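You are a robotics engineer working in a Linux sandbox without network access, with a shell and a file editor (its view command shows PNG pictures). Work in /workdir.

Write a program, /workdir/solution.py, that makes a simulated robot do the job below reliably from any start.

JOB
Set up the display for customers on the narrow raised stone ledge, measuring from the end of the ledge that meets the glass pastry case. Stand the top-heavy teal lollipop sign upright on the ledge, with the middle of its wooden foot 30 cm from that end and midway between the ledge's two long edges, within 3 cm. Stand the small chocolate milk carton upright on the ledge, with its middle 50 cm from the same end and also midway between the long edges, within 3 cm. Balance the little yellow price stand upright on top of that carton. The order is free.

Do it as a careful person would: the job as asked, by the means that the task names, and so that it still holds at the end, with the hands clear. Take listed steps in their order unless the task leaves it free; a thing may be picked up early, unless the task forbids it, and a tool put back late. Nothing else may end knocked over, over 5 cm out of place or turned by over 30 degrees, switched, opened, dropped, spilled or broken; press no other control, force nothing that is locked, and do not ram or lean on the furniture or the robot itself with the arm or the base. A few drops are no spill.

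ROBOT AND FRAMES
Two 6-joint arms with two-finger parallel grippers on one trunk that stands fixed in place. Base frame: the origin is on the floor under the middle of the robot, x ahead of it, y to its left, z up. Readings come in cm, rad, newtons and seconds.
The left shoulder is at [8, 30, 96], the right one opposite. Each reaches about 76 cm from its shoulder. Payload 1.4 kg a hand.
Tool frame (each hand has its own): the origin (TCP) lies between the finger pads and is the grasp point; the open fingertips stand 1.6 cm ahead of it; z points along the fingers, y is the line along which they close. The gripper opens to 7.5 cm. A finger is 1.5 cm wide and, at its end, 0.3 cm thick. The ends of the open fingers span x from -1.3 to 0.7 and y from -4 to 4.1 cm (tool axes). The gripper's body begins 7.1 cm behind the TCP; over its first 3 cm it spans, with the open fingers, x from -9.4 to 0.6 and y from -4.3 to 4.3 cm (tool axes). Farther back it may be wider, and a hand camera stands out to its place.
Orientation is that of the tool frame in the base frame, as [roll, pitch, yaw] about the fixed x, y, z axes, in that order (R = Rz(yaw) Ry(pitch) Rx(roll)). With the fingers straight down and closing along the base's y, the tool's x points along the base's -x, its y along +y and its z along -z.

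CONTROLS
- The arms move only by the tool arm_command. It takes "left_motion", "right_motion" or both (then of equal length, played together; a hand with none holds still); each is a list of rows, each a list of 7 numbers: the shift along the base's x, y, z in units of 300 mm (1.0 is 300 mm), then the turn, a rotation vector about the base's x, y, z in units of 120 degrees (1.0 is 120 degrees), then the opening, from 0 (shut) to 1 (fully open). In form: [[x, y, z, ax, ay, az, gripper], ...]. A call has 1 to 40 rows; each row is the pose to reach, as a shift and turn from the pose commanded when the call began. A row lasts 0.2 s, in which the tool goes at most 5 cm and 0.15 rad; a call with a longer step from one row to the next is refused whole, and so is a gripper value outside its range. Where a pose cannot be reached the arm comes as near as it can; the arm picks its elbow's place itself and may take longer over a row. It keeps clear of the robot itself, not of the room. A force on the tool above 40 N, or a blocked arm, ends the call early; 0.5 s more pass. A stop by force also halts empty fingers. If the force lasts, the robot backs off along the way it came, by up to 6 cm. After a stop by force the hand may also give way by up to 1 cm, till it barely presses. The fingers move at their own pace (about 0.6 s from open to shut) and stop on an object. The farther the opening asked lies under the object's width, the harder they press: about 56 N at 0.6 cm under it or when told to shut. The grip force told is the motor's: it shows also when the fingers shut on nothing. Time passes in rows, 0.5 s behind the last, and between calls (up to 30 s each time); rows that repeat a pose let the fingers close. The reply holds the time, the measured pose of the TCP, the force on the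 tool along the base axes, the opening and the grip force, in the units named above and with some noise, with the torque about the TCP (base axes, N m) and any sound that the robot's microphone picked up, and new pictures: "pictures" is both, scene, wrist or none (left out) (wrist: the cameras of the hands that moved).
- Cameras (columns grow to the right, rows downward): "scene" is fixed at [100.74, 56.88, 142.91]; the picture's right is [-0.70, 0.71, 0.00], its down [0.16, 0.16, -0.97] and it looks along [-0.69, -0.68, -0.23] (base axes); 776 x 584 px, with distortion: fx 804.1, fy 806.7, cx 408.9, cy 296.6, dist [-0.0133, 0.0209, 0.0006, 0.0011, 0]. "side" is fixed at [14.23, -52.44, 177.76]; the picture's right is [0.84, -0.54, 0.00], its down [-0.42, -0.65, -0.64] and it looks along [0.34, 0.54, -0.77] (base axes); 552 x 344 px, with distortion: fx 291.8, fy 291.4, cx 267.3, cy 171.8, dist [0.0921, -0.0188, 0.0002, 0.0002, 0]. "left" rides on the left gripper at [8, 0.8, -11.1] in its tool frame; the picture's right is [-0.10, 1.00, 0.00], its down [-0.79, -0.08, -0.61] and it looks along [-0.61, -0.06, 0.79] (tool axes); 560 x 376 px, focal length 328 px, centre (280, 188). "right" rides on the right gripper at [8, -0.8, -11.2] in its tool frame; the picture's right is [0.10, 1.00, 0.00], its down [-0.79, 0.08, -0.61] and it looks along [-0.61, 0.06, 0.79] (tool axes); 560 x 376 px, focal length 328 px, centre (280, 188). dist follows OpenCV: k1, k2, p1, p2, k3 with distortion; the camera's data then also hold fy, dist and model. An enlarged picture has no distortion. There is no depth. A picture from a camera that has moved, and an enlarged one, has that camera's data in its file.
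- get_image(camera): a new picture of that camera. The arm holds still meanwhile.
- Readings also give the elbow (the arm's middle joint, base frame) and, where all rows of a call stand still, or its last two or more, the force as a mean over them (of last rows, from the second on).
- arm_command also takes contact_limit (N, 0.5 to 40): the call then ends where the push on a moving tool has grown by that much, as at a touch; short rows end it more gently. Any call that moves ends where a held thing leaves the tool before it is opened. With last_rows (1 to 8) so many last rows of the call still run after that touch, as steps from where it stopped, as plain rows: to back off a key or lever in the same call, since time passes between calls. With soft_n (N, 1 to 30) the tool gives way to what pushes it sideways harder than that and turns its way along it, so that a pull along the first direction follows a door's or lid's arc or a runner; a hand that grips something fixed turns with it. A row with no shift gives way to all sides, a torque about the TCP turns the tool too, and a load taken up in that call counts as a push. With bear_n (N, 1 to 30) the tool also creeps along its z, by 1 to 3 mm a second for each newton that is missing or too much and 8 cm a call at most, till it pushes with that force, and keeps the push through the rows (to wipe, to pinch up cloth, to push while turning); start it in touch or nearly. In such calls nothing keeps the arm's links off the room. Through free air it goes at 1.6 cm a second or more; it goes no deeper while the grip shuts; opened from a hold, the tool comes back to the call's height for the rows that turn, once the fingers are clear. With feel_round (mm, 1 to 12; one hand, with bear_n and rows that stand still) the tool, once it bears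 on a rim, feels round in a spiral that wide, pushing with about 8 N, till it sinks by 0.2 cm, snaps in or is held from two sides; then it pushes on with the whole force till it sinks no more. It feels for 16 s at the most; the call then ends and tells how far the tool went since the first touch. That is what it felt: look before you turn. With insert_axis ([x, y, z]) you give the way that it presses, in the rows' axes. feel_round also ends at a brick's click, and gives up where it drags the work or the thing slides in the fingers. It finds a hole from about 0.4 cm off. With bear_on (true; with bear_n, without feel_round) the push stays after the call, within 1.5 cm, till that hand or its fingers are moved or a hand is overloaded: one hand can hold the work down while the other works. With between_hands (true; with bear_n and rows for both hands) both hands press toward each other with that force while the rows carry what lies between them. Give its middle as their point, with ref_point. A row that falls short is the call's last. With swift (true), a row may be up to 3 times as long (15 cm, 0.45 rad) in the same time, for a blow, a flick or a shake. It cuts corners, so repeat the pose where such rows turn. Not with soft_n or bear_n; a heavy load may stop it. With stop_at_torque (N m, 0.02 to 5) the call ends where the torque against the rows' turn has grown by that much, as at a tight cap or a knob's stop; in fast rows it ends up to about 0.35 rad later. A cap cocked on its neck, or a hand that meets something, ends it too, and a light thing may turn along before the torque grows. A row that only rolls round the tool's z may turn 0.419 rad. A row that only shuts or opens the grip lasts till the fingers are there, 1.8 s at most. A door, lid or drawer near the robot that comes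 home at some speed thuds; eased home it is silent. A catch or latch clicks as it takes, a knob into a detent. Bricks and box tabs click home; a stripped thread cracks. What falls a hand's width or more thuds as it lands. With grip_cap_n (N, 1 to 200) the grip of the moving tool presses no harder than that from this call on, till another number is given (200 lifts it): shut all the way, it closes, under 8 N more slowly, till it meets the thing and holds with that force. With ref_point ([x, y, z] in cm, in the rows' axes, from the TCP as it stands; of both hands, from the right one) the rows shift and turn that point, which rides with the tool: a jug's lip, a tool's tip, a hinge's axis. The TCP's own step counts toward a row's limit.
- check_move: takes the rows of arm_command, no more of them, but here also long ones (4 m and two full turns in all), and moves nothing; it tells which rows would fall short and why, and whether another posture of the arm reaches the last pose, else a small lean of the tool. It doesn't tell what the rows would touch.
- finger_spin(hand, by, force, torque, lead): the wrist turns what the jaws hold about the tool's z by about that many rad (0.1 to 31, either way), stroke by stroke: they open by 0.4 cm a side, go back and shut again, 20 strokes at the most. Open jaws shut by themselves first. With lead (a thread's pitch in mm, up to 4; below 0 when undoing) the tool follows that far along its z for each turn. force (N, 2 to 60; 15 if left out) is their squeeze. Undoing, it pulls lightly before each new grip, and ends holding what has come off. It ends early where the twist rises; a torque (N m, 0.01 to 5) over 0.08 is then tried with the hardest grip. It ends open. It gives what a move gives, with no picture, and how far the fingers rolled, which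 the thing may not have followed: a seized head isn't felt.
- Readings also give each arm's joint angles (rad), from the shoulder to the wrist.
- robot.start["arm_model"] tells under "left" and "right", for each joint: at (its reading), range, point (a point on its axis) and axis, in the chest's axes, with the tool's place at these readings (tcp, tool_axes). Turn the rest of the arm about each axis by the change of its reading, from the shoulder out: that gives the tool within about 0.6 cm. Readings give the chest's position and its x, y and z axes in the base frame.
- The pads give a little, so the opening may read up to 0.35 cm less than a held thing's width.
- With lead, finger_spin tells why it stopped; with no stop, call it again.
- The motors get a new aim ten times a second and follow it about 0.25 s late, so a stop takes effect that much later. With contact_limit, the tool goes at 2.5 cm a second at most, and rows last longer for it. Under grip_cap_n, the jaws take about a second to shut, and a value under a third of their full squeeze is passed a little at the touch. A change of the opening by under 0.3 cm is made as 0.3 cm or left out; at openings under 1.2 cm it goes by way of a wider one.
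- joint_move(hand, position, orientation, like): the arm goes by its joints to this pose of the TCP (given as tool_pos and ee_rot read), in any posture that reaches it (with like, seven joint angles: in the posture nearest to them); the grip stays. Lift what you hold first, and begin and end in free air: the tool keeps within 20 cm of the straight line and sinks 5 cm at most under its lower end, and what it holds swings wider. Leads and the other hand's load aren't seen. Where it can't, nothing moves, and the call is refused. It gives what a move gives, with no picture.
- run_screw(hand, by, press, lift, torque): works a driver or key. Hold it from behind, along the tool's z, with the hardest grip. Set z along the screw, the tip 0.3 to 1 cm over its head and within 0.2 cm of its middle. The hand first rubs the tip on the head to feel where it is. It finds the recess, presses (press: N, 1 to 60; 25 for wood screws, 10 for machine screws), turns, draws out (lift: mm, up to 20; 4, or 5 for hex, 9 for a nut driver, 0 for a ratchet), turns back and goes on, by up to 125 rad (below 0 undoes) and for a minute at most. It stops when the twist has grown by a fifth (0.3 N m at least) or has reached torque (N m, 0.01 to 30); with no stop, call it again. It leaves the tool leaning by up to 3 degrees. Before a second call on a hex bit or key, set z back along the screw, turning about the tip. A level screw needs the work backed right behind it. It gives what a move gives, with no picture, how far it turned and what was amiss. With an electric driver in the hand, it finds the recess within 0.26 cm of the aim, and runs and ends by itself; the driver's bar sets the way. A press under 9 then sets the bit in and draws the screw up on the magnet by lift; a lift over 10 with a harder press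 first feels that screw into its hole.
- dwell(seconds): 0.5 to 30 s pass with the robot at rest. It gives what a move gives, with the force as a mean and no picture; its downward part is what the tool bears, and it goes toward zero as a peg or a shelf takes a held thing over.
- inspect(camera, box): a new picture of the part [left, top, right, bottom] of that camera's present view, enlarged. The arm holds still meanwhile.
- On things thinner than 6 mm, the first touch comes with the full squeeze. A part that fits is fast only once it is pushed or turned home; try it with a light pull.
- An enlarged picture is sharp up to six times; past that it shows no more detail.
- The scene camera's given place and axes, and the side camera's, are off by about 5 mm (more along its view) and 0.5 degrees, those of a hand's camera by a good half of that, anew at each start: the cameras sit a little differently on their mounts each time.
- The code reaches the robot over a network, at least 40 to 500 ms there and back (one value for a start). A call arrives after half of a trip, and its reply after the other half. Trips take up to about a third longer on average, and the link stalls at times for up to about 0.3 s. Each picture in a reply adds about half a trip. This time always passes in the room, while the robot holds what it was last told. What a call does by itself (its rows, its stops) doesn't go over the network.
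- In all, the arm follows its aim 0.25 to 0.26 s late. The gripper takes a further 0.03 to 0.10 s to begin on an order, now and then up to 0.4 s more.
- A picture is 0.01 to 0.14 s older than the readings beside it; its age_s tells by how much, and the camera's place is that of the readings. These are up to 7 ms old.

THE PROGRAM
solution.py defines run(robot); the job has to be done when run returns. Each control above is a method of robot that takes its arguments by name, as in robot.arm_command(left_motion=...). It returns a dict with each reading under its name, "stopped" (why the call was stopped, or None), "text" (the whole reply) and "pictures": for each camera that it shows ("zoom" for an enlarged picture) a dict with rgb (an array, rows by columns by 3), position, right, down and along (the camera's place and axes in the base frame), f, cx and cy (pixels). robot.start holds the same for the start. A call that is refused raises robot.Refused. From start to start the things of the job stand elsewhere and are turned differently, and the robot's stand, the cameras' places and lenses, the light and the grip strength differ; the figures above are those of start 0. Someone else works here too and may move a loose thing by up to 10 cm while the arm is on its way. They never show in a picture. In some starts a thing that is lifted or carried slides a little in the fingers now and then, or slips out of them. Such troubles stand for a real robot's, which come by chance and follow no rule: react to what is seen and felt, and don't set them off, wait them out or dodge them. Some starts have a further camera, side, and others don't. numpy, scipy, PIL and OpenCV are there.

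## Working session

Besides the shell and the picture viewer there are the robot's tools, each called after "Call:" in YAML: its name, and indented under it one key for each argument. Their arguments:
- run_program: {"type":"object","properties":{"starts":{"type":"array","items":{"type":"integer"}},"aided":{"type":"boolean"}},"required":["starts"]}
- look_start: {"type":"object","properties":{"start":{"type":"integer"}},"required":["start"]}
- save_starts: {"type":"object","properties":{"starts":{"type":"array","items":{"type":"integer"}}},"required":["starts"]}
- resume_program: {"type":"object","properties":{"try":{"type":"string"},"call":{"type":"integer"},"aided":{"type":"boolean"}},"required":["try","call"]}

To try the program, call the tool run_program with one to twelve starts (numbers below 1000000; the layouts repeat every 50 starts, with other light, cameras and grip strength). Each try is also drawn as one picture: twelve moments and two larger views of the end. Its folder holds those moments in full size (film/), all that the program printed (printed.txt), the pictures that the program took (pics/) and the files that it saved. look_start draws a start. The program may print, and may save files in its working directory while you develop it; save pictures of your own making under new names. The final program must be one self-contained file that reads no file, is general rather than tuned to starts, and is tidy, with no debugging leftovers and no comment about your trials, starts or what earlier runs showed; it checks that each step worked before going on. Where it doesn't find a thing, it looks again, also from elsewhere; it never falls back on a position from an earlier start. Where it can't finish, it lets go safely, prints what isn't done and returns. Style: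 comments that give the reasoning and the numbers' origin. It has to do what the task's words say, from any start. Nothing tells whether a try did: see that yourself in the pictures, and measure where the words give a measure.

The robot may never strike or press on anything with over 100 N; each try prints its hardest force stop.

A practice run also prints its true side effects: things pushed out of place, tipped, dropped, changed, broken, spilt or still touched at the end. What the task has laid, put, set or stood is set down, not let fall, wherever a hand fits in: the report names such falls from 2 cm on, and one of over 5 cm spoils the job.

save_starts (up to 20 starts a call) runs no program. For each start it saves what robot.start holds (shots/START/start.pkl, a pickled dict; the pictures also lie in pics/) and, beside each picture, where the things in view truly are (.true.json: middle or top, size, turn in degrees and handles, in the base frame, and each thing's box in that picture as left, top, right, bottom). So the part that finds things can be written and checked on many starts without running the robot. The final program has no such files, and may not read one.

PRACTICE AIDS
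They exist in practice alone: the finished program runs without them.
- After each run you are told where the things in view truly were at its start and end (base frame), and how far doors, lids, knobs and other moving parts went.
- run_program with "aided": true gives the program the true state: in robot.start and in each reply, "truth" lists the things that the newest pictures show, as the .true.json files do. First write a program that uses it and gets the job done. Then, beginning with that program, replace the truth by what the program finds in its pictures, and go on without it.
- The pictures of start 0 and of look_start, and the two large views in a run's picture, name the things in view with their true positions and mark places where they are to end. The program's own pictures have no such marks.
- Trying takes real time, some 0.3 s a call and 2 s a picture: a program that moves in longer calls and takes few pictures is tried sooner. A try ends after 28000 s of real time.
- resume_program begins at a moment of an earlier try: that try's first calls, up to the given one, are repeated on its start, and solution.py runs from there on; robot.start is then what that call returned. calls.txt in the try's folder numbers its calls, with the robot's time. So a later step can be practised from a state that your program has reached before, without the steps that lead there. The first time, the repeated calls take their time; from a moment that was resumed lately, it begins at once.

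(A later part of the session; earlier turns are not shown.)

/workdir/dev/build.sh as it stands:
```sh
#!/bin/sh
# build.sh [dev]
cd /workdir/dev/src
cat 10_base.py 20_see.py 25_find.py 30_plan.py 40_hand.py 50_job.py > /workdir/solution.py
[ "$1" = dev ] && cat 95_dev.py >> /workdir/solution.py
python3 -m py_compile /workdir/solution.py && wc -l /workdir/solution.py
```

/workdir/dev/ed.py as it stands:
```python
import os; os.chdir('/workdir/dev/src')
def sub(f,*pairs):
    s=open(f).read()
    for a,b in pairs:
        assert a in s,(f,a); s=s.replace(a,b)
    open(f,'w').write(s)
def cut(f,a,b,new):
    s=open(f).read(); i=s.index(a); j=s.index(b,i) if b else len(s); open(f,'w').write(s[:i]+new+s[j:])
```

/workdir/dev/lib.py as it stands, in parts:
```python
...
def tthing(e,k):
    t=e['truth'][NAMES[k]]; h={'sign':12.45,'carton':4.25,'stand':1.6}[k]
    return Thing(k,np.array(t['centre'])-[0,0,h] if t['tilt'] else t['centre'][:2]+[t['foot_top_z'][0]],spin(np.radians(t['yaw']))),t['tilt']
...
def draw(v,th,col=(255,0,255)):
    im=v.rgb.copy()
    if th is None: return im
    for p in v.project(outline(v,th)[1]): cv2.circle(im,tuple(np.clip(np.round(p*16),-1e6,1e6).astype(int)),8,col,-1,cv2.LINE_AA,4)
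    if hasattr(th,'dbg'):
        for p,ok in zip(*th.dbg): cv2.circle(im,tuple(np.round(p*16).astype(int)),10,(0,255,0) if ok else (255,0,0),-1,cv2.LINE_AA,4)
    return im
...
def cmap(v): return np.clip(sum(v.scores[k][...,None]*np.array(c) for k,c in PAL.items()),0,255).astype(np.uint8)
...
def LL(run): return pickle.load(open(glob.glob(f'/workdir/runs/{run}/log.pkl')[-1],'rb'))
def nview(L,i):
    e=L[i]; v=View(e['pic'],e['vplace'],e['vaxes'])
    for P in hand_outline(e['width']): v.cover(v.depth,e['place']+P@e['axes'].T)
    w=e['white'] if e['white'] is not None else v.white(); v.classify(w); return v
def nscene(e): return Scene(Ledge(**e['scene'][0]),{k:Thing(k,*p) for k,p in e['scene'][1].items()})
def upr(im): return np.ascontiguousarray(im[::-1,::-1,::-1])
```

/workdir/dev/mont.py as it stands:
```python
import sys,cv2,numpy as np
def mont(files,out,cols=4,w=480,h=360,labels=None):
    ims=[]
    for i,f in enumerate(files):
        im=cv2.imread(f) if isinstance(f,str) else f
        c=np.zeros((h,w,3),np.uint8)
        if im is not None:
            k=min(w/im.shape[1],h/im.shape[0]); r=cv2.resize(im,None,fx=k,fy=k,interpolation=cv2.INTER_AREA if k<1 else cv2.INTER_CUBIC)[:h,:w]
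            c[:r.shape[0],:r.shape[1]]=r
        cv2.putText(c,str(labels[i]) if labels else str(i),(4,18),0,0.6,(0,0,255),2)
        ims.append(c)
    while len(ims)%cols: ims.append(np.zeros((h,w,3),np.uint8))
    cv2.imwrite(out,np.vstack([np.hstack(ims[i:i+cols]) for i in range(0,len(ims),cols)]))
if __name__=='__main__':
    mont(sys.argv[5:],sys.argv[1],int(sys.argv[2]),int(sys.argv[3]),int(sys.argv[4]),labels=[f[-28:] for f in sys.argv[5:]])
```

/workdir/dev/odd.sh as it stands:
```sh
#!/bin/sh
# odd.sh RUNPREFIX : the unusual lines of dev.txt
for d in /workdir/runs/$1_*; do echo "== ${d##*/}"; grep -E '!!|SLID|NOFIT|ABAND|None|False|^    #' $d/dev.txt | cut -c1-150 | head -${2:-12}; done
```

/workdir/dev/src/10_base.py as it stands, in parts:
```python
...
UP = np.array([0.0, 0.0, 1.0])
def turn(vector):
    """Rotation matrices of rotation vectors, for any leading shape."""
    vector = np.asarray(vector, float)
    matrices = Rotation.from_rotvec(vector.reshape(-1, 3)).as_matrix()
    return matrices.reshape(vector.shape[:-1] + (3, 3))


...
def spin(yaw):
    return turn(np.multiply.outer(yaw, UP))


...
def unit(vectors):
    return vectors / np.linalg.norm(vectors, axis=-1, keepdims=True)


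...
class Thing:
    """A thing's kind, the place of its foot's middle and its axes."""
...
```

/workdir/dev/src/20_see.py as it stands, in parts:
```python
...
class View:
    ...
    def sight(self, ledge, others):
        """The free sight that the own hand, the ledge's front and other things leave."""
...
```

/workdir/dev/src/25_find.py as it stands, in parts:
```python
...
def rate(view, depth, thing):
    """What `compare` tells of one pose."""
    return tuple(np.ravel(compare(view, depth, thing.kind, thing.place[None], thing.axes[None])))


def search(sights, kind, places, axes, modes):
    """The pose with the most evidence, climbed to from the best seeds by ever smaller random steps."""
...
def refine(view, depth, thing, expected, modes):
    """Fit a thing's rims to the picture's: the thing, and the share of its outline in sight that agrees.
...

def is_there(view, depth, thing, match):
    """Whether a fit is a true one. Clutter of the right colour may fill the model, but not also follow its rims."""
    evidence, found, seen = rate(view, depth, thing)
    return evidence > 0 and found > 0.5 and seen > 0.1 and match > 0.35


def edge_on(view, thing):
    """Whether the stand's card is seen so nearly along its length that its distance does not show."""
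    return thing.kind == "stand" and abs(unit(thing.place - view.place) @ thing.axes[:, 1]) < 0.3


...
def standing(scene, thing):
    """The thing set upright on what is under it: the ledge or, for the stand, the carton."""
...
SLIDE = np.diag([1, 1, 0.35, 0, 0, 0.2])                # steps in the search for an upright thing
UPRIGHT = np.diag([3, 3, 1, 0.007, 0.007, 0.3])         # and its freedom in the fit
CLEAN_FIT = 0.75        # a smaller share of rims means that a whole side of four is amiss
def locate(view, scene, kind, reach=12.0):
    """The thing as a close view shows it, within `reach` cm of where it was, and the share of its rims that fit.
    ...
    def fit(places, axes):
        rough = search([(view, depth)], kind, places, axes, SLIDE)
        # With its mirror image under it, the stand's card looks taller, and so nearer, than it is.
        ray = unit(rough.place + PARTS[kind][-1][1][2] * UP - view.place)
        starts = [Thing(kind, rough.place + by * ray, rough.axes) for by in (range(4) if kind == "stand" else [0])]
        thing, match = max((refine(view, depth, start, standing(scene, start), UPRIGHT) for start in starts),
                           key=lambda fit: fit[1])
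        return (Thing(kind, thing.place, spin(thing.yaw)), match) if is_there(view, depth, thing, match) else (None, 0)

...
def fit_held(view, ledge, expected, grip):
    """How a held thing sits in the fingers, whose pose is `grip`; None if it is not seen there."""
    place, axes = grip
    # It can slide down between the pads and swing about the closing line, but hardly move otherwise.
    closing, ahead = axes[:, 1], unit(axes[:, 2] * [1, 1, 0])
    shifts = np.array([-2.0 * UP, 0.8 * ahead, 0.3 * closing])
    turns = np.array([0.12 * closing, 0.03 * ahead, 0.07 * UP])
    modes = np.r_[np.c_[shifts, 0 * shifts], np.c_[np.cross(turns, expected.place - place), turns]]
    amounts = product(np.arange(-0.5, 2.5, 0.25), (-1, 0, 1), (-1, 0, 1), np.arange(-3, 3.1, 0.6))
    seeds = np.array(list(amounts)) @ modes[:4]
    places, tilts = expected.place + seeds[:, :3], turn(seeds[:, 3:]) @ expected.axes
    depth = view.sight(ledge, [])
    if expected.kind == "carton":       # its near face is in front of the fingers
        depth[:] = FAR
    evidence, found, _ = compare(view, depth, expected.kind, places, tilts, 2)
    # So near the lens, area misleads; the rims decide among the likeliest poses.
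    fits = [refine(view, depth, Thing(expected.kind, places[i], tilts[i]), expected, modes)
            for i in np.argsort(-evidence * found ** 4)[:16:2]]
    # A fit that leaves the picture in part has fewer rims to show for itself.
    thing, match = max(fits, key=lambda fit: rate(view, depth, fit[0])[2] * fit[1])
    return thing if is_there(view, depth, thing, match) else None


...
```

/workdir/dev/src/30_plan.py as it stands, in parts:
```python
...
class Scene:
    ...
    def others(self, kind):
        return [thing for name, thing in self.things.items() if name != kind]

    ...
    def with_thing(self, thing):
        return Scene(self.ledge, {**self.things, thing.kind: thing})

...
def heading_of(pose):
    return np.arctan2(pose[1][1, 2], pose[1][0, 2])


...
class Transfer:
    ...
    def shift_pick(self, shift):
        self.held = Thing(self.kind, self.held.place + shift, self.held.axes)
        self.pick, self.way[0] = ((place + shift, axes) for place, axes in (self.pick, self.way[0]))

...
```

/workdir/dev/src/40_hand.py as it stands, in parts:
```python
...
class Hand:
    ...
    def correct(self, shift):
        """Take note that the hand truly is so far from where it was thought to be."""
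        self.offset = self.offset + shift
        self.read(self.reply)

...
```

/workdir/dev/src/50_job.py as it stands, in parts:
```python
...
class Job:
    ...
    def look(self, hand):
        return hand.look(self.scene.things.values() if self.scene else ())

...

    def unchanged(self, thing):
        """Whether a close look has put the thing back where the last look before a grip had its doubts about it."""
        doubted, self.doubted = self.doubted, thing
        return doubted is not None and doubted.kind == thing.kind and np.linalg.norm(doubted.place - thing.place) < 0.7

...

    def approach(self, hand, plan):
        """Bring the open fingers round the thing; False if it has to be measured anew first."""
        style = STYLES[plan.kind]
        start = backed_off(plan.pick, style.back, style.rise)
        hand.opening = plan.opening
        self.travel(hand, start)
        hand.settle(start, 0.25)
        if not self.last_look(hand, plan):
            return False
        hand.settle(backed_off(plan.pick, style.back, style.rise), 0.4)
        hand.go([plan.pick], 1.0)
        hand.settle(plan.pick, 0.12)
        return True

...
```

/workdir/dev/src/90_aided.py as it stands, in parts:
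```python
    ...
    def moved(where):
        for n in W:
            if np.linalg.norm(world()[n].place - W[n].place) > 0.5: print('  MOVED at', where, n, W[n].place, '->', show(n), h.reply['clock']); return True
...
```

```bash
cd /workdir/dev; cat > t33.py <<'EOF'
from lib import *
ims=[]
for run,i in [('027_start400',19),('027_start300',19),('027_start400',15),('027_start300',26)]:
    L=LL(run); e=L[i]; T,_=tthing(e,'stand'); S=nscene(e); t0=locate(nview(L,i-1),S,'stand')[0]; v=nview(L,i); S1=S.with_thing(t0 or S.things['stand']); b=S1.things['stand']
    d=v.sight(S.ledge,S.others('stand')); nearby=np.random.default_rng(4).normal(size=(400,6))@SLIDE
    rough=search([(v,d)],'stand',b.place+nearby[:,:3],turn(nearby[:,3:])@b.axes,SLIDE); print(run,i,'t0',t0 and t0.place-T.place,'rough',rough.place-T.place)
    fits=[]
    for h in (3.2,1.6,0):
        ray=unit(rough.place+h*UP-v.place); out=[]
        for by in range(5):
            s=Thing('stand',rough.place+by*ray,rough.axes); r,m=refine(v,d,s,standing(S,s),UPRIGHT); out.append(f'{(r.place-T.place).round(1)}{m:.2f}/{rate(v,d,r)[1]:.2f}'); fits.append((m,r))
        print('  ',h,*out)
    r=max(fits,key=lambda x:x[0])[1]; im=draw(v,r); im[d<1]//=2; ims+= [upr(im),upr(cmap(v))]
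mont(ims[::2]+ims[1::2],'m1.png',4,470,315,['']*8)
EOF
python3 t33.py
```

```text
027_start400 19 t0 [-0.83 -0.35  0.57] rough [-3.11 -0.35  0.88]
   3.2 [-0.9 -0.4  0.6]0.82/0.96 [-0.9 -0.4  0.6]0.80/0.96 [ 0.1 -0.2  0.4]0.47/0.98 [ 0.8 -0.1  0.4]0.81/0.99 [ 0.8 -0.1  0.4]0.81/0.99
   1.6 [-0.9 -0.4  0.6]0.82/0.96 [-0.9 -0.4  0.6]0.80/0.96 [-0.2 -0.3  0.5]0.49/0.98 [ 0.1 -0.2  0.4]0.49/0.98 [ 0.8 -0.1  0.4]0.81/0.99
   0 [-0.9 -0.4  0.6]0.82/0.96 [-0.9 -0.4  0.6]0.80/0.96 [-0.2 -0.3  0.5]0.49/0.98 [-0.2 -0.3  0.5]0.45/0.98 [-0.2 -0.2  0.4]0.47/0.98
027_start300 19 t0 None rough [-0.49  0.99 -0.4 ]
   3.2 [ 0.1  0.4 -0.5]0.38/0.59 [ 0.1  0.3 -0.5]0.34/0.59 [ 0.3  0.1 -0.6]0.36/0.59 [ 0.5  0.  -0.7]0.38/0.59 [ 0.7 -0.1 -0.2]0.62/0.51
   1.6 [ 0.1  0.4 -0.5]0.38/0.59 [ 0.1  0.3 -0.5]0.34/0.59 [ 0.3  0.2 -0.6]0.38/0.59 [ 0.5  0.  -0.7]0.38/0.59 [ 0.6 -0.1 -0.8]0.38/0.59
   0 [ 0.1  0.4 -0.5]0.38/0.59 [ 0.1  0.4 -0.5]0.34/0.59 [-0.4  0.8 -0.6]0.27/0.58 [-0.2  0.6 -0.7]0.25/0.58 [ 0.1  0.4 -0.8]0.25/0.58
027_start400 15 t0 None rough [-0.81  1.78  0.18]
   3.2 [-0.8  1.6  0.4]0.43/0.53 [-0.7  1.6  0.3]0.45/0.52 [-0.7  1.5  0.3]0.41/0.52 [ 1.1 -0.1 -0.2]0.70/0.46 [ 1.1 -0.1 -0.2]0.68/0.46
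   1.6 [-0.8  1.6  0.4]0.43/0.53 [-0.7  1.6  0.3]0.45/0.52 [ 0.9  0.1 -0.7]0.48/0.54 [ 1.  -0.  -0.8]0.50/0.54 [ 1.1 -0.1 -0.8]0.50/0.54
   0 [-0.8  1.6  0.4]0.43/0.53 [-0.7  1.6  0.3]0.45/0.52 [ 0.9  0.1 -0.7]0.48/0.54 [ 1.  -0.  -0.8]0.50/0.54 [ 1.1 -0.1 -0.8]0.50/0.54
027_start300 26 t0 None rough [ 1.93 -0.49 -1.29]
   3.2 [ 1.2 -0.4 -0.3]0.52/0.54 [ 1.2 -0.4 -0.3]0.52/0.54 [ 1.3 -0.5 -0.3]0.52/0.54 [ 1.3 -0.5 -0.3]0.52/0.54 [ 2.3 -1.1 -0.8]0.50/0.60
   1.6 [ 1.2 -0.4 -0.3]0.52/0.54 [ 1.2 -0.4 -0.3]0.52/0.54 [ 1.8 -0.7 -0.4]0.21/0.52 [ 1.3 -0.5 -0.3]0.52/0.54 [ 2.2 -1.1 -0.8]0.50/0.60
   0 [ 1.2 -0.4 -0.3]0.52/0.54 [ 1.2 -0.3 -0.9]0.29/0.58 [ 1.2 -0.4 -0.9]0.29/0.58 [ 1.3 -0.5 -1. ]0.29/0.57 [ 1.4 -0.6 -1. ]0.29/0.57
```

View /workdir/dev/m1.png

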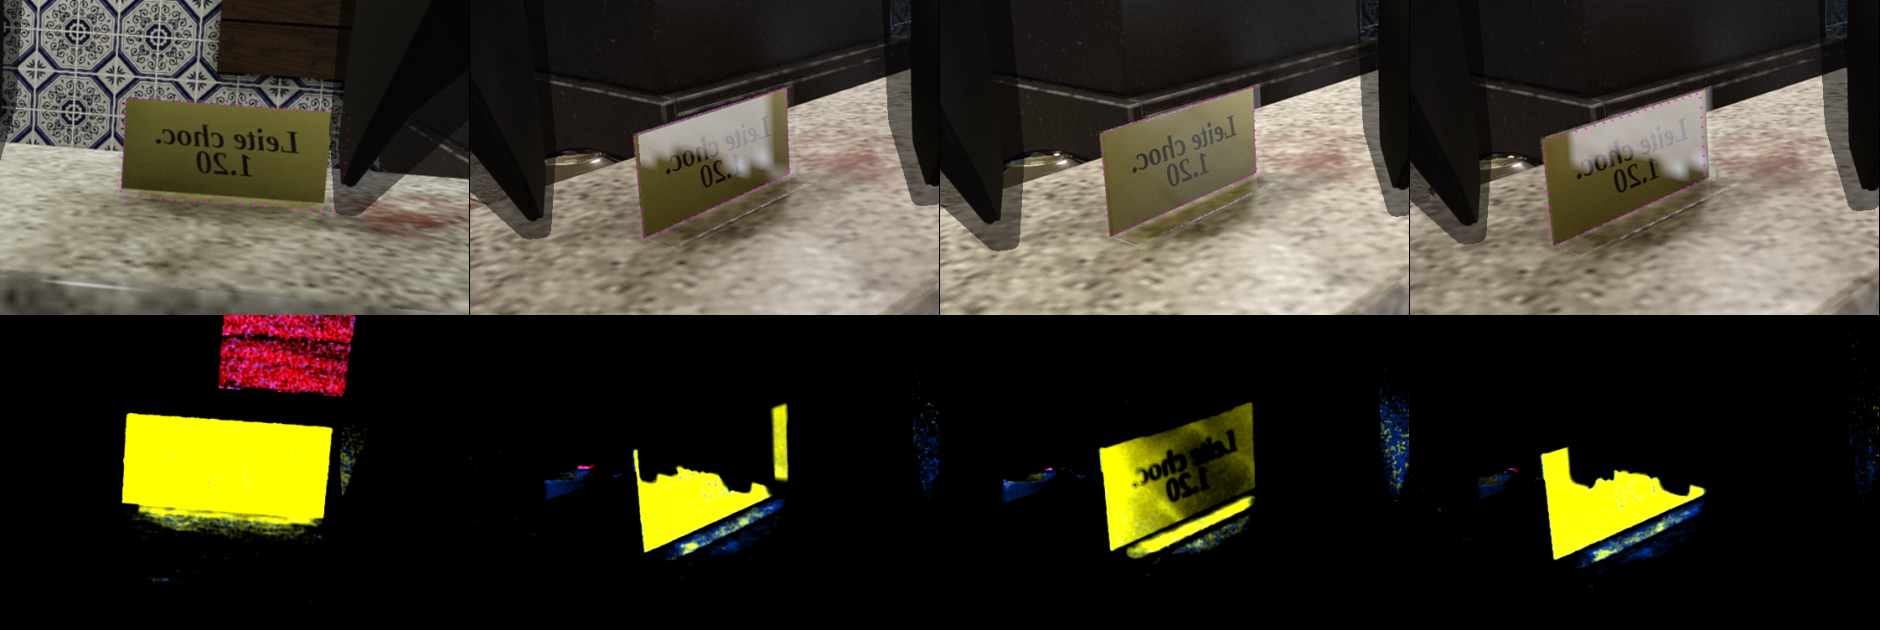

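```bash
cd /workdir/dev; cat > /tmp/e4.py <<'EOF'
import sys; sys.path.insert(0,'/workdir/dev')
from ed import *
sub('25_find.py',
('''(range(4) if kind == "stand" else [0])]
        thing, match = max((refine(view, depth, start, standing(scene, start), UPRIGHT) for start in starts),
                           key=lambda fit: fit[1])
''','''(range(5) if kind == "stand" else [0])]
        fits = [refine(view, depth, start, standing(scene, start), UPRIGHT) for start in starts]
        thing, match = best_fit(view, depth, fits)
'''),
('''    # A fit that leaves the picture in part has fewer rims to show for itself.
    thing, match = max(fits, key=lambda fit: rate(view, depth, fit[0])[2] * fit[1])
''','''    thing, match = best_fit(view, depth, fits)
'''),
('''def is_there(''','''def best_fit(view, depth, fits):
    """The best of several results of `refine`. One that is partly out of sight has fewer rims to show for itself."""
    return max(fits, key=lambda fit: rate(view, depth, fit[0])[2] * fit[1])


def is_there('''))
EOF
python3 /tmp/e4.py; ./build.sh dev; awk 'length>120 {print FILENAME, FNR": "length}' src/[1-5]*.py; time OMP_NUM_THREADS=1 python3 t32.py
```

```text
1594 /workdir/solution.py
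0 0.5 3 none 0 match pct [0.91 0.93 0.95] found [0.98 0.98 0.99] yaw sd 0.2
0.5 0.6 47 none 0 match pct [0.89 0.94 0.98] found [0.98 0.99 1.  ] yaw sd 0.4
0.6 0.7 132 none 4 match pct [0.86 0.93 0.96] found [0.96 1.   1.  ] yaw sd 0.5
0.7 0.8 34 none 1 match pct [0.56 0.84 0.93] found [0.55 0.99 1.  ] yaw sd 0.8
0.8 0.9 19 none 1 match pct [0.62 0.95 0.98] found [0.59 0.99 1.  ] yaw sd 0.6
0.9 1.1 12 none 0 match pct [0.86 0.96 1.  ] found [0.96 0.99 1.  ] yaw sd 0.5
017 167 39 fac0.69 1 m 0.91 f 0.99 s 1.00 best 0.96 [ 0.5 -0.3 -0.2] -1 0 top
019 200 37 fac0.58 0 m 0.89 f 0.76 s 1.00 best 0.89 [-0.  0. -0.] -0 -0 
019 205 6 fac0.79 0 m 0.79 f 0.55 s 1.00 best 0.79 [-0.  0.  0.] 1 1 
027 255 8 fac0.88 0 m 0.59 f 0.57 s 1.00 best 0.59 [-0.  0.  0.] 0 0 
027 255 44 fac0.88 0 m 0.62 f 0.59 s 1.00 best 0.62 [-0.  0.  0.] -0 -0 
027 300 19 fac0.69 0 m 0.62 f 0.51 s 1.00 best 0.62 [-0.  0.  0.] 1 1 
027 300 26 fac0.71 0 m 0.55 f 0.51 s 1.00 best 0.55 [-0.6  0.4  0.3] 1 1 
027 300 33 fac0.72 0 m 0.57 f 0.55 s 1.00 best 0.57 [-0.  0.  0.] 1 1 
027 305 6 fac0.77 0 m 0.86 f 0.77 s 1.00 best 0.86 [ 0. -0. -0.] 1 1 
027 400 23 fac0.69 0 m 0.54 f 0.52 s 1.00 best 0.55 [-0.  0.  0.] 1 1 
027 400 30 fac0.71 0 m 0.55 f 0.57 s 1.00 best 0.57 [ 0. -0. -0.] 1 1 
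real	1m0.352s
user	1m45.889s
sys	0m2.580s
```

```bash
cd /workdir/runs; cut -c1-125 027_start265/dev.txt | head -48; echo; grep -B8 -A6 '!!' 027_start257/dev.txt | cut -c1-150
```

```text
survey 4 (0.8,0.8) (0.3,-0.6,0.0)-4 (-0.3,-0.3,0.0)0 (-0.9,0.2,0.0)-14
  look#4-4 ca l (0.7,-0.6,0.0)-1 off (1.3,0.0,0.2)  [50.4,19.2,108.7] y14 t0
  look#5-6 st l (1.3,-0.7,0.0)-0 off (1.3,0.0,-0.1)  [51.7,11.8,106.1] y55 t0
    #7 sign look: sign (2.2,1.3,-0.2) (2.5,0.7,-0.2)0
  look#7-7 si r (1.1,0.7,0.0)0 off (-1.4,0.0,0.2)  [53.6,-15.2,116.9] y-90 t0
  look#8-8 si r (1.2,0.9,0.0)1 off (-1.3,0.0,0.2)  [53.6,-15.2,116.9] y-90 t0
sign r c0.1 w1.0 op4.5 az1>1 dip11 up2.5 t48
  pre#9 (-0.2,-0.8,0.8) [53.6,-15.2,116.9] y-90 t0
  grip 0.86 42.6 True
  held#10 w0.86 [53.7,-14.9,120.0] y-90 t1 (1.0,-0.4,-0.4)0  fit (0.9,-0.2,0.2)-1 t1 
  held#11 w0.86 [51.1,-22.5,120.7] y-90 t1 (1.0,0.1,-0.5)1  fit (1.0,0.2,0.1)-0 t2 
  down 1.85 1.8 1.39 1.06 0.72 0.53 0.33 -0.09 -0.36 -0.42 -0.4 -0.4 True 0.86
  look#12-12 si r (0.9,0.1,-0.0)-0 off (-1.6,0.0,0.2)  [51.2,-23.1,117.0] y-90 t0
  look#13-13 si r (0.9,0.1,-0.0)0 off (-1.6,0.0,0.2)  [51.2,-23.1,117.0] y-90 t0
  look#14-14 ca r (0.8,0.2,0.0)0 off (-1.1,0.0,-0.8)  [50.4,19.2,108.7] y14 t0
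  look#15-16 st r (1.0,-0.3,0.0)0 off (-1.6,0.0,-0.4)  [51.7,11.8,106.1] y55 t0
stand* r c2.2 w0.2 op5.0 az35>10 dip14 up2.5 t123
  pre#17 (2.1,-0.3,0.4) [51.7,11.8,106.1] y55 t0
  APPROACH ABANDONED
  look#18-18 si r (0.9,-0.0,-0.0)-0 off (-1.4,0.0,0.4)  [51.2,-23.1,117.0] y-90 t0
  look#19-19 ca r (1.0,0.1,0.0)0 off (-0.7,0.0,-0.9)  [50.4,19.2,108.7] y14 t0
  look#20-21 st r (1.1,-0.4,0.0)-0 off (-1.6,0.0,-0.4)  [51.7,11.8,106.1] y55 t0
stand* r c2.4 w0.2 op5.0 az35>10 dip14 up2.5 t145
  pre#22 (2.7,-0.2,0.4) [51.7,11.8,106.1] y55 t0
  APPROACH ABANDONED
  look#23-23 si l (0.9,-0.0,-0.0)-0 off (1.4,0.5,-0.3)  [51.2,-23.1,117.0] y-90 t0
  look#24-24 ca l (0.7,0.1,0.0)-1 off (1.3,0.6,0.2)  [50.4,19.2,108.7] y14 t0
  look#25-26 st l (1.3,-0.0,0.0)-0 off (1.3,0.6,-0.0)  [51.7,11.8,106.1] y55 t0
stand* l c2.9 w0.2 op5.0 az25>-20 dip14 up2.5 t186
  pre#27 (-0.1,-0.0,0.1) [51.7,11.8,106.1] y55 t0
  grip 0.16 9.5 True
  held#28 w0.16 [52.4,12.0,108.6] y25 t1 (1.1,0.0,0.2)0   
  held#29 w0.16 [51.4,-12.3,109.4] y-20 t1 (0.7,-0.3,0.4)0   
  down 1.87 1.66 1.32 1.04 0.58 0.39 0.34 0.37 0.37 True 0.16
  look#30-31 st r (0.4,-0.5,0.0)1 off (-1.3,0.0,0.1)  [51.6,-12.9,106.1] y-21 t0
  look#32-33 st l (0.5,-0.5,0.0)0 off (1.6,0.7,-0.1)  [51.6,-12.9,106.1] y-21 t0
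  look#34-34 ca l (0.7,0.3,0.0)-1 off (1.3,0.7,0.2)  [50.4,19.2,108.7] y14 t0
carton l c0.1 w4.0 op7.5 az13>-10 dip31 up2.5 t262
  pre#35 (0.3,-0.1,0.0) [50.4,19.2,108.7] y14 t0
  grip 4.0 12.1 True
  held#36 w4.0 [50.4,19.1,110.3] y13 t2 (0.9,0.4,0.4)-0  fit (0.8,0.4,0.2)1 t1 
  held#37 w4.0 [51.2,-2.9,111.5] y-9 t1 (1.0,0.1,0.5)-1  fit (1.1,0.1,0.4)-0 t3 
  down 1.56 0.78 0.71 0.73 0.73 True 4.0
  look#38-38 ca l (0.8,0.3,0.0)-0 off (1.4,0.7,0.0)  [51.0,-3.1,108.7] y-10 t0
  look#39-39 si r (0.9,0.1,-0.0)0 off (-1.4,0.0,0.4)  [51.2,-23.1,117.0] y-90 t0
  look#40-40 ca r (0.7,-0.1,0.0)1 off (-1.5,0.0,0.1)  [51.0,-3.1,108.7] y-10 t0
  look#41-42 st r (0.4,-0.7,0.0)0 off (-1.4,0.0,0.1)  [51.6,-12.9,106.1] y-21 t0
stand r c0.6 w0.2 op5.0 az-21>-10 dip14 up11.0 t328

  look#21-22 st l (0.7,-1.2,0.0)-0 off (0.3,0.3,-0.2) noedge [51.6,-8.6,106.1] y-20 t0
  look#23-23 ca l (1.3,-0.4,0.0)1 off (0.1,0.3,0.1)  [52.1,25.6,108.7] y126 t0
carton l c0.0 w4.0 op7.5 az-53>-50 dip31 up2.5 t170
  pre#24 (0.1,-0.3,0.1) [52.1,25.6,108.7] y126 t0
  grip 4.01 11.6 True
  held#25 w4.01 [52.1,25.7,110.3] y127 t1 (1.1,-0.6,0.8)-0  fit (1.3,-0.9,0.4)0 t3 
  held#26 w4.01 [51.0,1.7,109.5] y129 t2 (1.1,-0.3,0.9)0  fit (1.2,-0.3,0.4)2 t1 
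  down 1.23 1.04 1.01 0.96 0.99 True 4.01
    !! carton held left hand out of reach, approached as far as the arm can: row 1 (row 1: the arm can't take that pose from this posture; short by 0.
  look#27-27 ca l (1.3,-0.2,0.0)1 off (0.2,0.3,-0.1)  [51.4,1.2,108.7] y130 t0
  look#28-28 si l (1.4,-0.1,0.0)1 off (0.2,0.3,-0.7)  [51.8,-18.3,116.9] y-90 t0
  look#29-29 ca l (1.3,-0.1,0.0)0 off (0.1,0.3,-0.2)  [51.4,1.2,108.7] y130 t0
  look#30-31 st l (1.2,-0.8,0.0)-0 off (0.3,0.3,-0.4)  [51.6,-8.6,106.1] y-20 t0
stand l c0.7 w0.2 op5.0 az-20>-40 dip14 up11.0 t229
  pre#32 (-0.2,0.2,0.4) [51.6,-8.6,106.1] y-20 t0
```

```bash
cd /workdir/dev; cat > /tmp/e5.py <<'EOF'
import sys; sys.path.insert(0,'/workdir/dev')
from ed import *
cut('50_job.py','    def unchanged(self','    def approach(self','''    def doubted_twice(self, thing):
        """Note a doubt about a thing's place; True if a close look has found it there again since the last doubt."""
        earlier, self.doubted = self.doubted, thing
        return earlier is not None and earlier.kind == thing.kind and np.linalg.norm(earlier.place - thing.place) < 0.7

    def last_look(self, hand, plan):
        """Correct the grip by a look from just in front of it; False if the thing may have been moved."""
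        view, thing, kind = self.look(hand), self.scene.things[plan.kind], plan.kind
        seen, match = locate(view, self.scene, kind)
        if seen is None:        # edge-on, the stand's card need not show at all
            return edge_on(view, thing) or self.doubted_twice(thing)
        axes = spin(heading_of(plan.pick))
        along, across, up = (seen.place - thing.place) @ axes
        if kind != "stand":
            in_place, shift = np.hypot(along, across) < 1.8, [along, across, 0]
        elif edge_on(view, thing):      # then its distance hardly shows
            in_place, shift = abs(across) < 1.8 and abs(along) < 4, [0, across, 0]
        else:
            # From so low, the card's face can mirror a window and then looks shorter, so this look corrects nothing.
            # The limits are tight, as a slanting card topples if one finger meets it well before the other.
            in_place, shift = abs(across) < 0.6 and abs(along) < 1.2, [0, 0, 0]
        if not in_place:
            if kind == "stand" and self.doubted_twice(thing):
                return True
            if match > CLEAN_FIT:
                self.scene.things[kind] = standing(self.scene, seen)
            return False
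        plan.shift_pick(axes @ shift)
        self.scene.things[kind] = Thing(kind, thing.place + axes @ shift, thing.axes)
        if kind != "stand":     # a height that is off by more than the look's own error is the hand's
            hand.correct((np.clip(up, -0.4, 0.4) - np.clip(up, -1.5, 1.5)) * UP)
        return True

''')
EOF
python3 /tmp/e5.py; ./build.sh dev; awk 'length>120 {print FILENAME, FNR": "length}' src/[1-5]*.py; mkdir -p old/c6b; cp src/*.py old/c6b
```

```text
1598 /workdir/solution.py
```

Call:
run_program:
  starts: [250,400,300,255,450,355,251,252,253,258,267,269]
  aided: true

```text
start 250: the program ran to its end; ended at 332 s after 178 calls; force stops 0; side effects: none; picture: runs/028_start250/film.png
truly, at the start (base frame, cm): lollipop sign middle [50.0, -18.2, 116.9], turned -90.0 degrees; customers' ledge top [51.2, 36.2, 104.5], turned -90.0 degrees; chocolate milk carton middle [51.3, 14.8, 108.7], turned 113.0 degrees; price stand middle [51.1, 0.5, 106.1], turned 92.0 degrees; tumbler middle [65.0, 21.0, 94.6], turned -90.0 degrees; espresso cup middle [70.5, 31.0, 92.8], turned 10.0 degrees; steel milk jug middle [65.5, 9.5, 95.5], turned 0.0 degrees
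truly, at the end (base frame, cm): lollipop sign middle [51.2, -29.1, 116.9], turned -89.0 degrees; customers' ledge top [51.2, 36.2, 104.5], turned -90.0 degrees; chocolate milk carton middle [51.3, -8.8, 108.7], turned 140.0 degrees; price stand middle [51.9, -8.1, 114.6], turned 9.0 degrees
The sign, the carton and the price stand are in place.

start 400: the program ran to its end; ended at 346 s after 202 calls; force stops 0; side effects: none; picture: runs/028_start400/film.png
truly, at the start (base frame, cm): lollipop sign middle [50.0, -18.2, 116.9], turned -90.0 degrees; customers' ledge top [51.2, 36.2, 104.5], turned -90.0 degrees; chocolate milk carton middle [51.3, 14.8, 108.7], turned 113.0 degrees; price stand middle [51.1, 0.5, 106.1], turned 92.0 degrees; tumbler middle [65.0, 21.0, 94.6], turned -90.0 degrees; espresso cup middle [70.5, 31.0, 92.8], turned 10.0 degrees; steel milk jug middle [65.5, 9.5, 95.5], turned 0.0 degrees
truly, at the end (base frame, cm): lollipop sign middle [51.5, -28.8, 117.0], turned -90.0 degrees; customers' ledge top [51.2, 36.2, 104.5], turned -90.0 degrees; chocolate milk carton middle [51.2, -9.1, 108.7], turned 139.0 degrees; price stand middle [51.3, -9.1, 114.6], turned 159.0 degrees
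The sign, the carton and the price stand are in place.

start 300: the program ran to its end; ended at 299 s after 179 calls; force stops 0; side effects: none; picture: runs/028_start300/film.png
truly, at the start (base frame, cm): lollipop sign middle [50.0, -18.2, 116.9], turned -90.0 degrees; customers' ledge top [51.2, 36.2, 104.5], turned -90.0 degrees; chocolate milk carton middle [51.3, 14.8, 108.7], turned 113.0 degrees; price stand middle [51.1, 0.5, 106.1], turned 92.0 degrees; tumbler middle [65.0, 21.0, 94.6], turned -90.0 degrees; espresso cup middle [70.5, 31.0, 92.8], turned 10.0 degrees; steel milk jug middle [65.5, 9.5, 95.5], turned 0.0 degrees
truly, at the end (base frame, cm): lollipop sign middle [51.7, -29.1, 116.9], turned -90.0 degrees; customers' ledge top [51.2, 36.2, 104.5], turned -90.0 degrees; chocolate milk carton middle [51.2, -9.7, 108.7], turned 139.0 degrees; price stand middle [51.5, -9.1, 114.6], turned 10.0 degrees
The sign, the carton and the price stand are in place.

start 255: the program ran to its end; ended at 317 s after 214 calls; force stops 0; side effects: none; picture: runs/028_start255/film.png
truly, at the start (base frame, cm): lollipop sign middle [53.9, -11.6, 116.9], turned -90.0 degrees; customers' ledge top [51.2, 41.2, 104.5], turned -90.0 degrees; chocolate milk carton middle [52.9, 29.0, 108.7], turned 136.0 degrees; price stand middle [53.4, 7.5, 106.1], turned 104.0 degrees; tumbler middle [65.0, 26.0, 94.6], turned -90.0 degrees; steel milk jug middle [65.5, 14.5, 95.5], turned 0.0 degrees; espresso cup middle [70.5, 36.0, 92.8], turned 10.0 degrees
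truly, at the end (base frame, cm): lollipop sign middle [51.7, -23.6, 116.9], turned -92.0 degrees; customers' ledge top [51.2, 41.2, 104.5], turned -90.0 degrees; chocolate milk carton middle [51.4, -4.5, 108.7], turned 90.0 degrees; price stand middle [51.7, -5.2, 114.6], turned 160.0 degrees
The sign has slid in the fingers; setting it down to take it afresh.
The sign, the carton and the price stand are in place.

start 450: the program ran to its end; ended at 294 s after 189 calls; force stops 0; side effects: none; picture: runs/028_start450/film.png
truly, at the start (base frame, cm): lollipop sign middle [50.0, -18.2, 116.9], turned -90.0 degrees; customers' ledge top [51.2, 36.2, 104.5], turned -90.0 degrees; chocolate milk carton middle [51.3, 14.8, 108.7], turned 113.0 degrees; price stand middle [51.1, 0.5, 106.1], turned 92.0 degrees; tumbler middle [65.0, 21.0, 94.6], turned -90.0 degrees; espresso cup middle [70.5, 31.0, 92.8], turned 10.0 degrees; steel milk jug middle [65.5, 9.5, 95.5], turned 0.0 degrees
truly, at the end (base frame, cm): lollipop sign middle [51.7, -28.8, 116.9], turned -89.0 degrees; customers' ledge top [51.2, 36.2, 104.5], turned -90.0 degrees; chocolate milk carton middle [51.0, -8.6, 108.7], turned 140.0 degrees; price stand middle [51.1, -8.7, 114.6], turned 10.0 degrees
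The sign, the carton and the price stand are in place.

start 355: the program ran to its end; ended at 338 s after 186 calls; force stops 0; side effects: none; picture: runs/028_start355/film.png
truly, at the start (base frame, cm): lollipop sign middle [53.9, -11.6, 116.9], turned -90.0 degrees; customers' ledge top [51.2, 41.2, 104.5], turned -90.0 degrees; chocolate milk carton middle [52.9, 29.0, 108.7], turned 136.0 degrees; price stand middle [53.4, 7.5, 106.1], turned 104.0 degrees; tumbler middle [65.0, 26.0, 94.6], turned -90.0 degrees; steel milk jug middle [65.5, 14.5, 95.5], turned 0.0 degrees; espresso cup middle [70.5, 36.0, 92.8], turned 10.0 degrees
truly, at the end (base frame, cm): lollipop sign middle [51.6, -23.8, 116.9], turned -93.0 degrees; customers' ledge top [51.2, 41.2, 104.5], turned -90.0 degrees; chocolate milk carton middle [51.2, -4.5, 108.7], turned 89.0 degrees; price stand middle [51.1, -5.5, 114.6], turned 170.0 degrees
The sign, the carton and the price stand are in place.

start 251: the program ran to its end; ended at 325 s after 214 calls; force stops 0; side effects: none; picture: runs/028_start251/film.png
truly, at the start (base frame, cm): lollipop sign middle [60.9, -0.3, 116.9], turned -90.0 degrees; customers' ledge top [56.2, 46.2, 104.5], turned -90.0 degrees; chocolate milk carton middle [55.9, 22.6, 108.7], turned 8.0 degrees; price stand middle [58.8, 17.2, 106.1], turned 21.0 degrees; tumbler middle [70.0, 31.0, 94.6], turned -90.0 degrees; steel milk jug middle [70.5, 19.5, 95.5], turned 0.0 degrees; sugar pourer middle [68.5, 8.5, 96.7], turned -90.0 degrees
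truly, at the end (base frame, cm): lollipop sign middle [56.8, -19.1, 117.0], turned -87.0 degrees; customers' ledge top [56.2, 46.2, 104.5], turned -90.0 degrees; chocolate milk carton middle [56.2, 1.4, 108.7], turned 1.0 degrees; price stand middle [56.5, 2.2, 114.6], turned 0.0 degrees
The sign, the carton and the price stand are in place.

start 252: the program ran to its end; ended at 255 s after 179 calls; force stops 0; side effects: none; picture: runs/028_start252/film.png
truly, at the start (base frame, cm): lollipop sign middle [50.1, -20.0, 116.9], turned -90.0 degrees; customers' ledge top [51.2, 36.2, 104.5], turned -90.0 degrees; chocolate milk carton middle [47.0, 18.7, 108.7], turned 38.0 degrees; price stand middle [50.2, -0.2, 106.1], turned 179.0 degrees; sandwich press plug middle [57.3, 43.0, 97.5], turned 90.0 degrees; tumbler middle [65.0, 21.0, 94.6], turned -90.0 degrees; steel milk jug middle [65.5, 9.5, 95.5], turned 0.0 degrees
truly, at the end (base frame, cm): lollipop sign middle [51.6, -28.6, 117.0], turned -90.0 degrees; customers' ledge top [51.2, 36.2, 104.5], turned -90.0 degrees; chocolate milk carton middle [51.2, -8.3, 108.7], turned 29.0 degrees; price stand middle [51.5, -8.3, 114.6], turned -159.0 degrees; sandwich press plug middle [57.3, 43.0, 97.5], turned 90.0 degrees
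The sign, the carton and the price stand are in place.

start 253: the program ran to its end; ended at 244 s after 174 calls; force stops 0; side effects: none; picture: runs/028_start253/film.png
truly, at the start (base frame, cm): lollipop sign middle [48.4, -9.9, 116.9], turned -90.0 degrees; customers' ledge top [46.2, 41.2, 104.5], turned -90.0 degrees; chocolate milk carton middle [43.7, 10.0, 108.7], turned -127.0 degrees; price stand middle [45.5, 2.6, 106.1], turned -175.0 degrees; tumbler middle [60.0, 26.0, 94.6], turned -90.0 degrees; steel milk jug middle [60.5, 14.5, 95.5], turned 0.0 degrees; espresso cup middle [65.5, 36.0, 92.8], turned 10.0 degrees; sugar pourer middle [58.5, 3.5, 96.7], turned -90.0 degrees
truly, at the end (base frame, cm): lollipop sign middle [46.8, -24.0, 116.9], turned -88.0 degrees; customers' ledge top [46.2, 41.2, 104.5], turned -90.0 degrees; chocolate milk carton middle [46.7, -3.6, 108.7], turned -130.0 degrees; price stand middle [47.2, -4.0, 114.6], turned -140.0 degrees; tumbler middle [60.0, 26.0, 94.6], turned -90.0 degrees; steel milk jug middle [60.5, 14.5, 95.5], turned 0.0 degrees
The sign, the carton and the price stand are in place.

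start 258: the program ran to its end; ended at 307 s after 197 calls; force stops 0; side effects: none; picture: runs/028_start258/film.png
truly, at the start (base frame, cm): lollipop sign middle [56.7, -17.5, 116.9], turned -90.0 degrees; chocolate milk carton middle [55.4, 26.3, 108.7], turned -170.0 degrees; price stand middle [55.4, -0.6, 106.1], turned 139.0 degrees; tumbler middle [70.0, 21.0, 94.6], turned -90.0 degrees; steel milk jug middle [70.5, 9.5, 95.5], turned 0.0 degrees; espresso cup middle [75.5, 31.0, 92.8], turned 10.0 degrees
truly, at the end (base frame, cm): lollipop sign middle [56.3, -28.9, 117.0], turned -90.0 degrees; chocolate milk carton middle [56.5, -8.7, 108.7], turned -180.0 degrees; price stand middle [56.9, -8.9, 114.6], turned -180.0 degrees
The sign, the carton and the price stand are in place.

start 267: the program ran to its end; ended at 316 s after 213 calls; force stops 0; side effects: none; picture: runs/028_start267/film.png
truly, at the start (base frame, cm): lollipop sign middle [54.6, -3.1, 116.9], turned -90.0 degrees; customers' ledge top [56.2, 46.2, 104.5], turned -90.0 degrees; chocolate milk carton middle [54.9, 22.8, 108.7], turned -8.0 degrees; price stand middle [57.0, 14.2, 106.1], turned -142.0 degrees; tumbler middle [70.0, 31.0, 94.6], turned -90.0 degrees; steel milk jug middle [70.5, 19.5, 95.5], turned 0.0 degrees; sandwich press plug middle [62.3, 53.0, 97.5], turned 90.0 degrees; sugar pourer middle [68.5, 8.5, 96.7], turned -90.0 degrees
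truly, at the end (base frame, cm): lollipop sign middle [56.4, -18.6, 116.9], turned -90.0 degrees; customers' ledge top [56.2, 46.2, 104.5], turned -90.0 degrees; chocolate milk carton middle [55.9, 1.3, 108.7], turned -20.0 degrees; price stand middle [55.9, 1.2, 114.6], turned 180.0 degrees
The carton has slid in the fingers; setting it down to take it afresh.
The sign, the carton and the price stand are in place.

start 269: the program ran to its end; ended at 334 s after 215 calls; force stops 0; side effects: none; picture: runs/028_start269/film.png
truly, at the start (base frame, cm): lollipop sign middle [55.0, -10.3, 116.9], turned -90.0 degrees; customers' ledge top [56.2, 41.2, 104.5], turned -90.0 degrees; chocolate milk carton middle [55.4, 21.7, 108.7], turned 165.0 degrees; price stand middle [58.0, 8.8, 106.1], turned -5.0 degrees; tumbler middle [70.0, 26.0, 94.6], turned -90.0 degrees; steel milk jug middle [70.5, 14.5, 95.5], turned 0.0 degrees; espresso cup middle [75.5, 36.0, 92.8], turned 10.0 degrees
truly, at the end (base frame, cm): lollipop sign middle [56.9, -23.8, 117.0], turned -85.0 degrees; customers' ledge top [56.2, 41.2, 104.5], turned -90.0 degrees; chocolate milk carton middle [56.1, -4.0, 108.7], turned 170.0 degrees; price stand middle [56.1, -3.3, 114.6], turned 0.0 degrees
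The sign has slid in the fingers; setting it down to take it afresh.
The sign, the carton and the price stand are in place.
```

```bash
cd /workdir/dev; ./odd.sh 028 14; grep -h -E "^stand.*up11" ../runs/028_*/dev.txt | cut -c1-90; grep -h "held" ../runs/02[78]_*/dev.txt | grep -E "w0\.(0|1)" | awk '{print $2,$3,$4,$5,$6}' | awk '{split($5,a,","); if (a[3]+0>0.8 || $4!="t0" && $4!="t1" && $4!="t2") print}'
```

```text
== 028_start250
== 028_start251
== 028_start252
    #4 carton look: carton (0.4,-0.2,0.4) (0.5,0.1,0.4)-1 m0.47
== 028_start253
    #4 carton look: carton (0.1,0.0,0.1) (-0.6,0.3,0.1)-2 m0.42
    #24 carton look: carton (0.4,-0.1,0.2) (-0.1,-0.8,0.3)-1 m0.50
== 028_start255
    #5 stand look: stand None None m0.00
    #6 stand look: stand None None m0.00
    #7 stand look: stand None None m0.00
    #8 stand look: stand (0.3,-0.3,0.2) (1.9,0.2,0.2)-0 m0.62
  held#12 w0.94 [53.7,-11.7,117.4] y-90 t1 (1.0,-0.5,0.3)0 SLID (0.1,-0.3,-1.6) tilt 1 fit (1.0,-0.5,0.3)-0 t1 
    #19 stand look: stand None None m0.00
    #20 stand look: stand (-0.0,0.0,-0.0) (2.0,0.2,-0.0)0 m0.73
    #40 stand look: stand (0.2,0.2,-0.1) (1.5,0.1,0.1)-1 m0.66
    #41 stand look: stand (-3.5,-0.8,0.6) (-2.0,-0.7,0.6)5 m0.64
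    #42 stand look: stand (3.3,0.8,-0.5) (1.3,0.1,0.1)-0 m0.81
== 028_start258
    #29 carton look: carton (0.3,0.4,0.1) (0.5,0.0,0.2)1 m0.49
== 028_start267
  held#26 w4.03 [55.0,22.9,108.7] y-9 t0 (0.8,-0.2,-0.1)0 SLID (-0.2,0.1,-2.7) tilt 1 fit (0.8,-0.2,-0.1)0 t1 
== 028_start269
  held#10 w0.92 [55.1,-10.2,118.0] y-86 t1 (0.4,-0.3,0.2)-4 SLID (0.5,0.0,-1.6) tilt 2 fit (0.4,-0.3,0.2)-2 t1 
    #31 carton look: carton (-0.3,-0.1,0.0) (0.6,-0.1,0.1)1 m0.48
    #33 carton look: carton (0.1,-0.1,0.3) (0.5,-0.2,0.4)1 m0.48
== 028_start300
== 028_start355
  APPROACH ABANDONED
== 028_start400
    #14 stand look: stand None None m0.00
    #15 stand look: stand None None m0.00
  APPROACH ABANDONED
    #20 stand look: stand None None m0.00
    #21 stand look: stand (-0.5,0.2,-0.1) (0.3,0.0,-0.1)1 m0.55
  APPROACH ABANDONED
== 028_start450
stand r c1.8 w0.2 op5.0 az9>10 dip14 up11.0 t265
stand r c0.5 w0.2 op5.0 az0>0 dip14 up11.0 t270
stand r c0.6 w0.2 op5.0 az-0>20 dip14 up11.0 t195
stand r c1.1 w0.2 op5.0 az10>40 dip14 up11.0 t195
stand l c5.8 w0.2 op7.5 az-25>-20 dip14 up11.0 t254
stand r c0.6 w0.2 op5.0 az-20>0 dip14 up11.0 t242
stand r c0.8 w0.2 op5.0 az-0>0 dip14 up11.0 t260
stand r c0.6 w0.2 op5.0 az10>0 dip14 up11.0 t273
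stand r c1.2 w0.2 op5.0 az9>10 dip14 up11.0 t240
stand l c6.0 w0.2 op7.5 az-25>-10 dip20 up11.0 t258
stand l c6.0 w0.2 op7.5 az-25>-10 dip20 up11.0 t269
stand r c1.8 w0.2 op5.0 az-21>-20 dip14 up11.0 t270
stand r c1.7 w0.2 op5.0 az-20>-20 dip14 up11.0 t285
stand r c0.8 w0.2 op5.0 az11>10 dip14 up11.0 t237
w0.12 [56.4,-7.8,109.6] y0 t3 (0.3,-1.1,0.5)0
w0.16 [51.8,-5.1,117.2] y159 t3 (1.2,0.9,-0.1)1
w0.13 [50.8,-18.2,109.7] y10 t3 (1.1,-0.8,0.1)0
```

```bash
cd /workdir/dev; ./build.sh; grep -c -E "pickle|dev.txt|truth" /workdir/solution.py; cp /workdir/solution.py old/final_a.py
```

```text
1499 /workdir/solution.py
0
```

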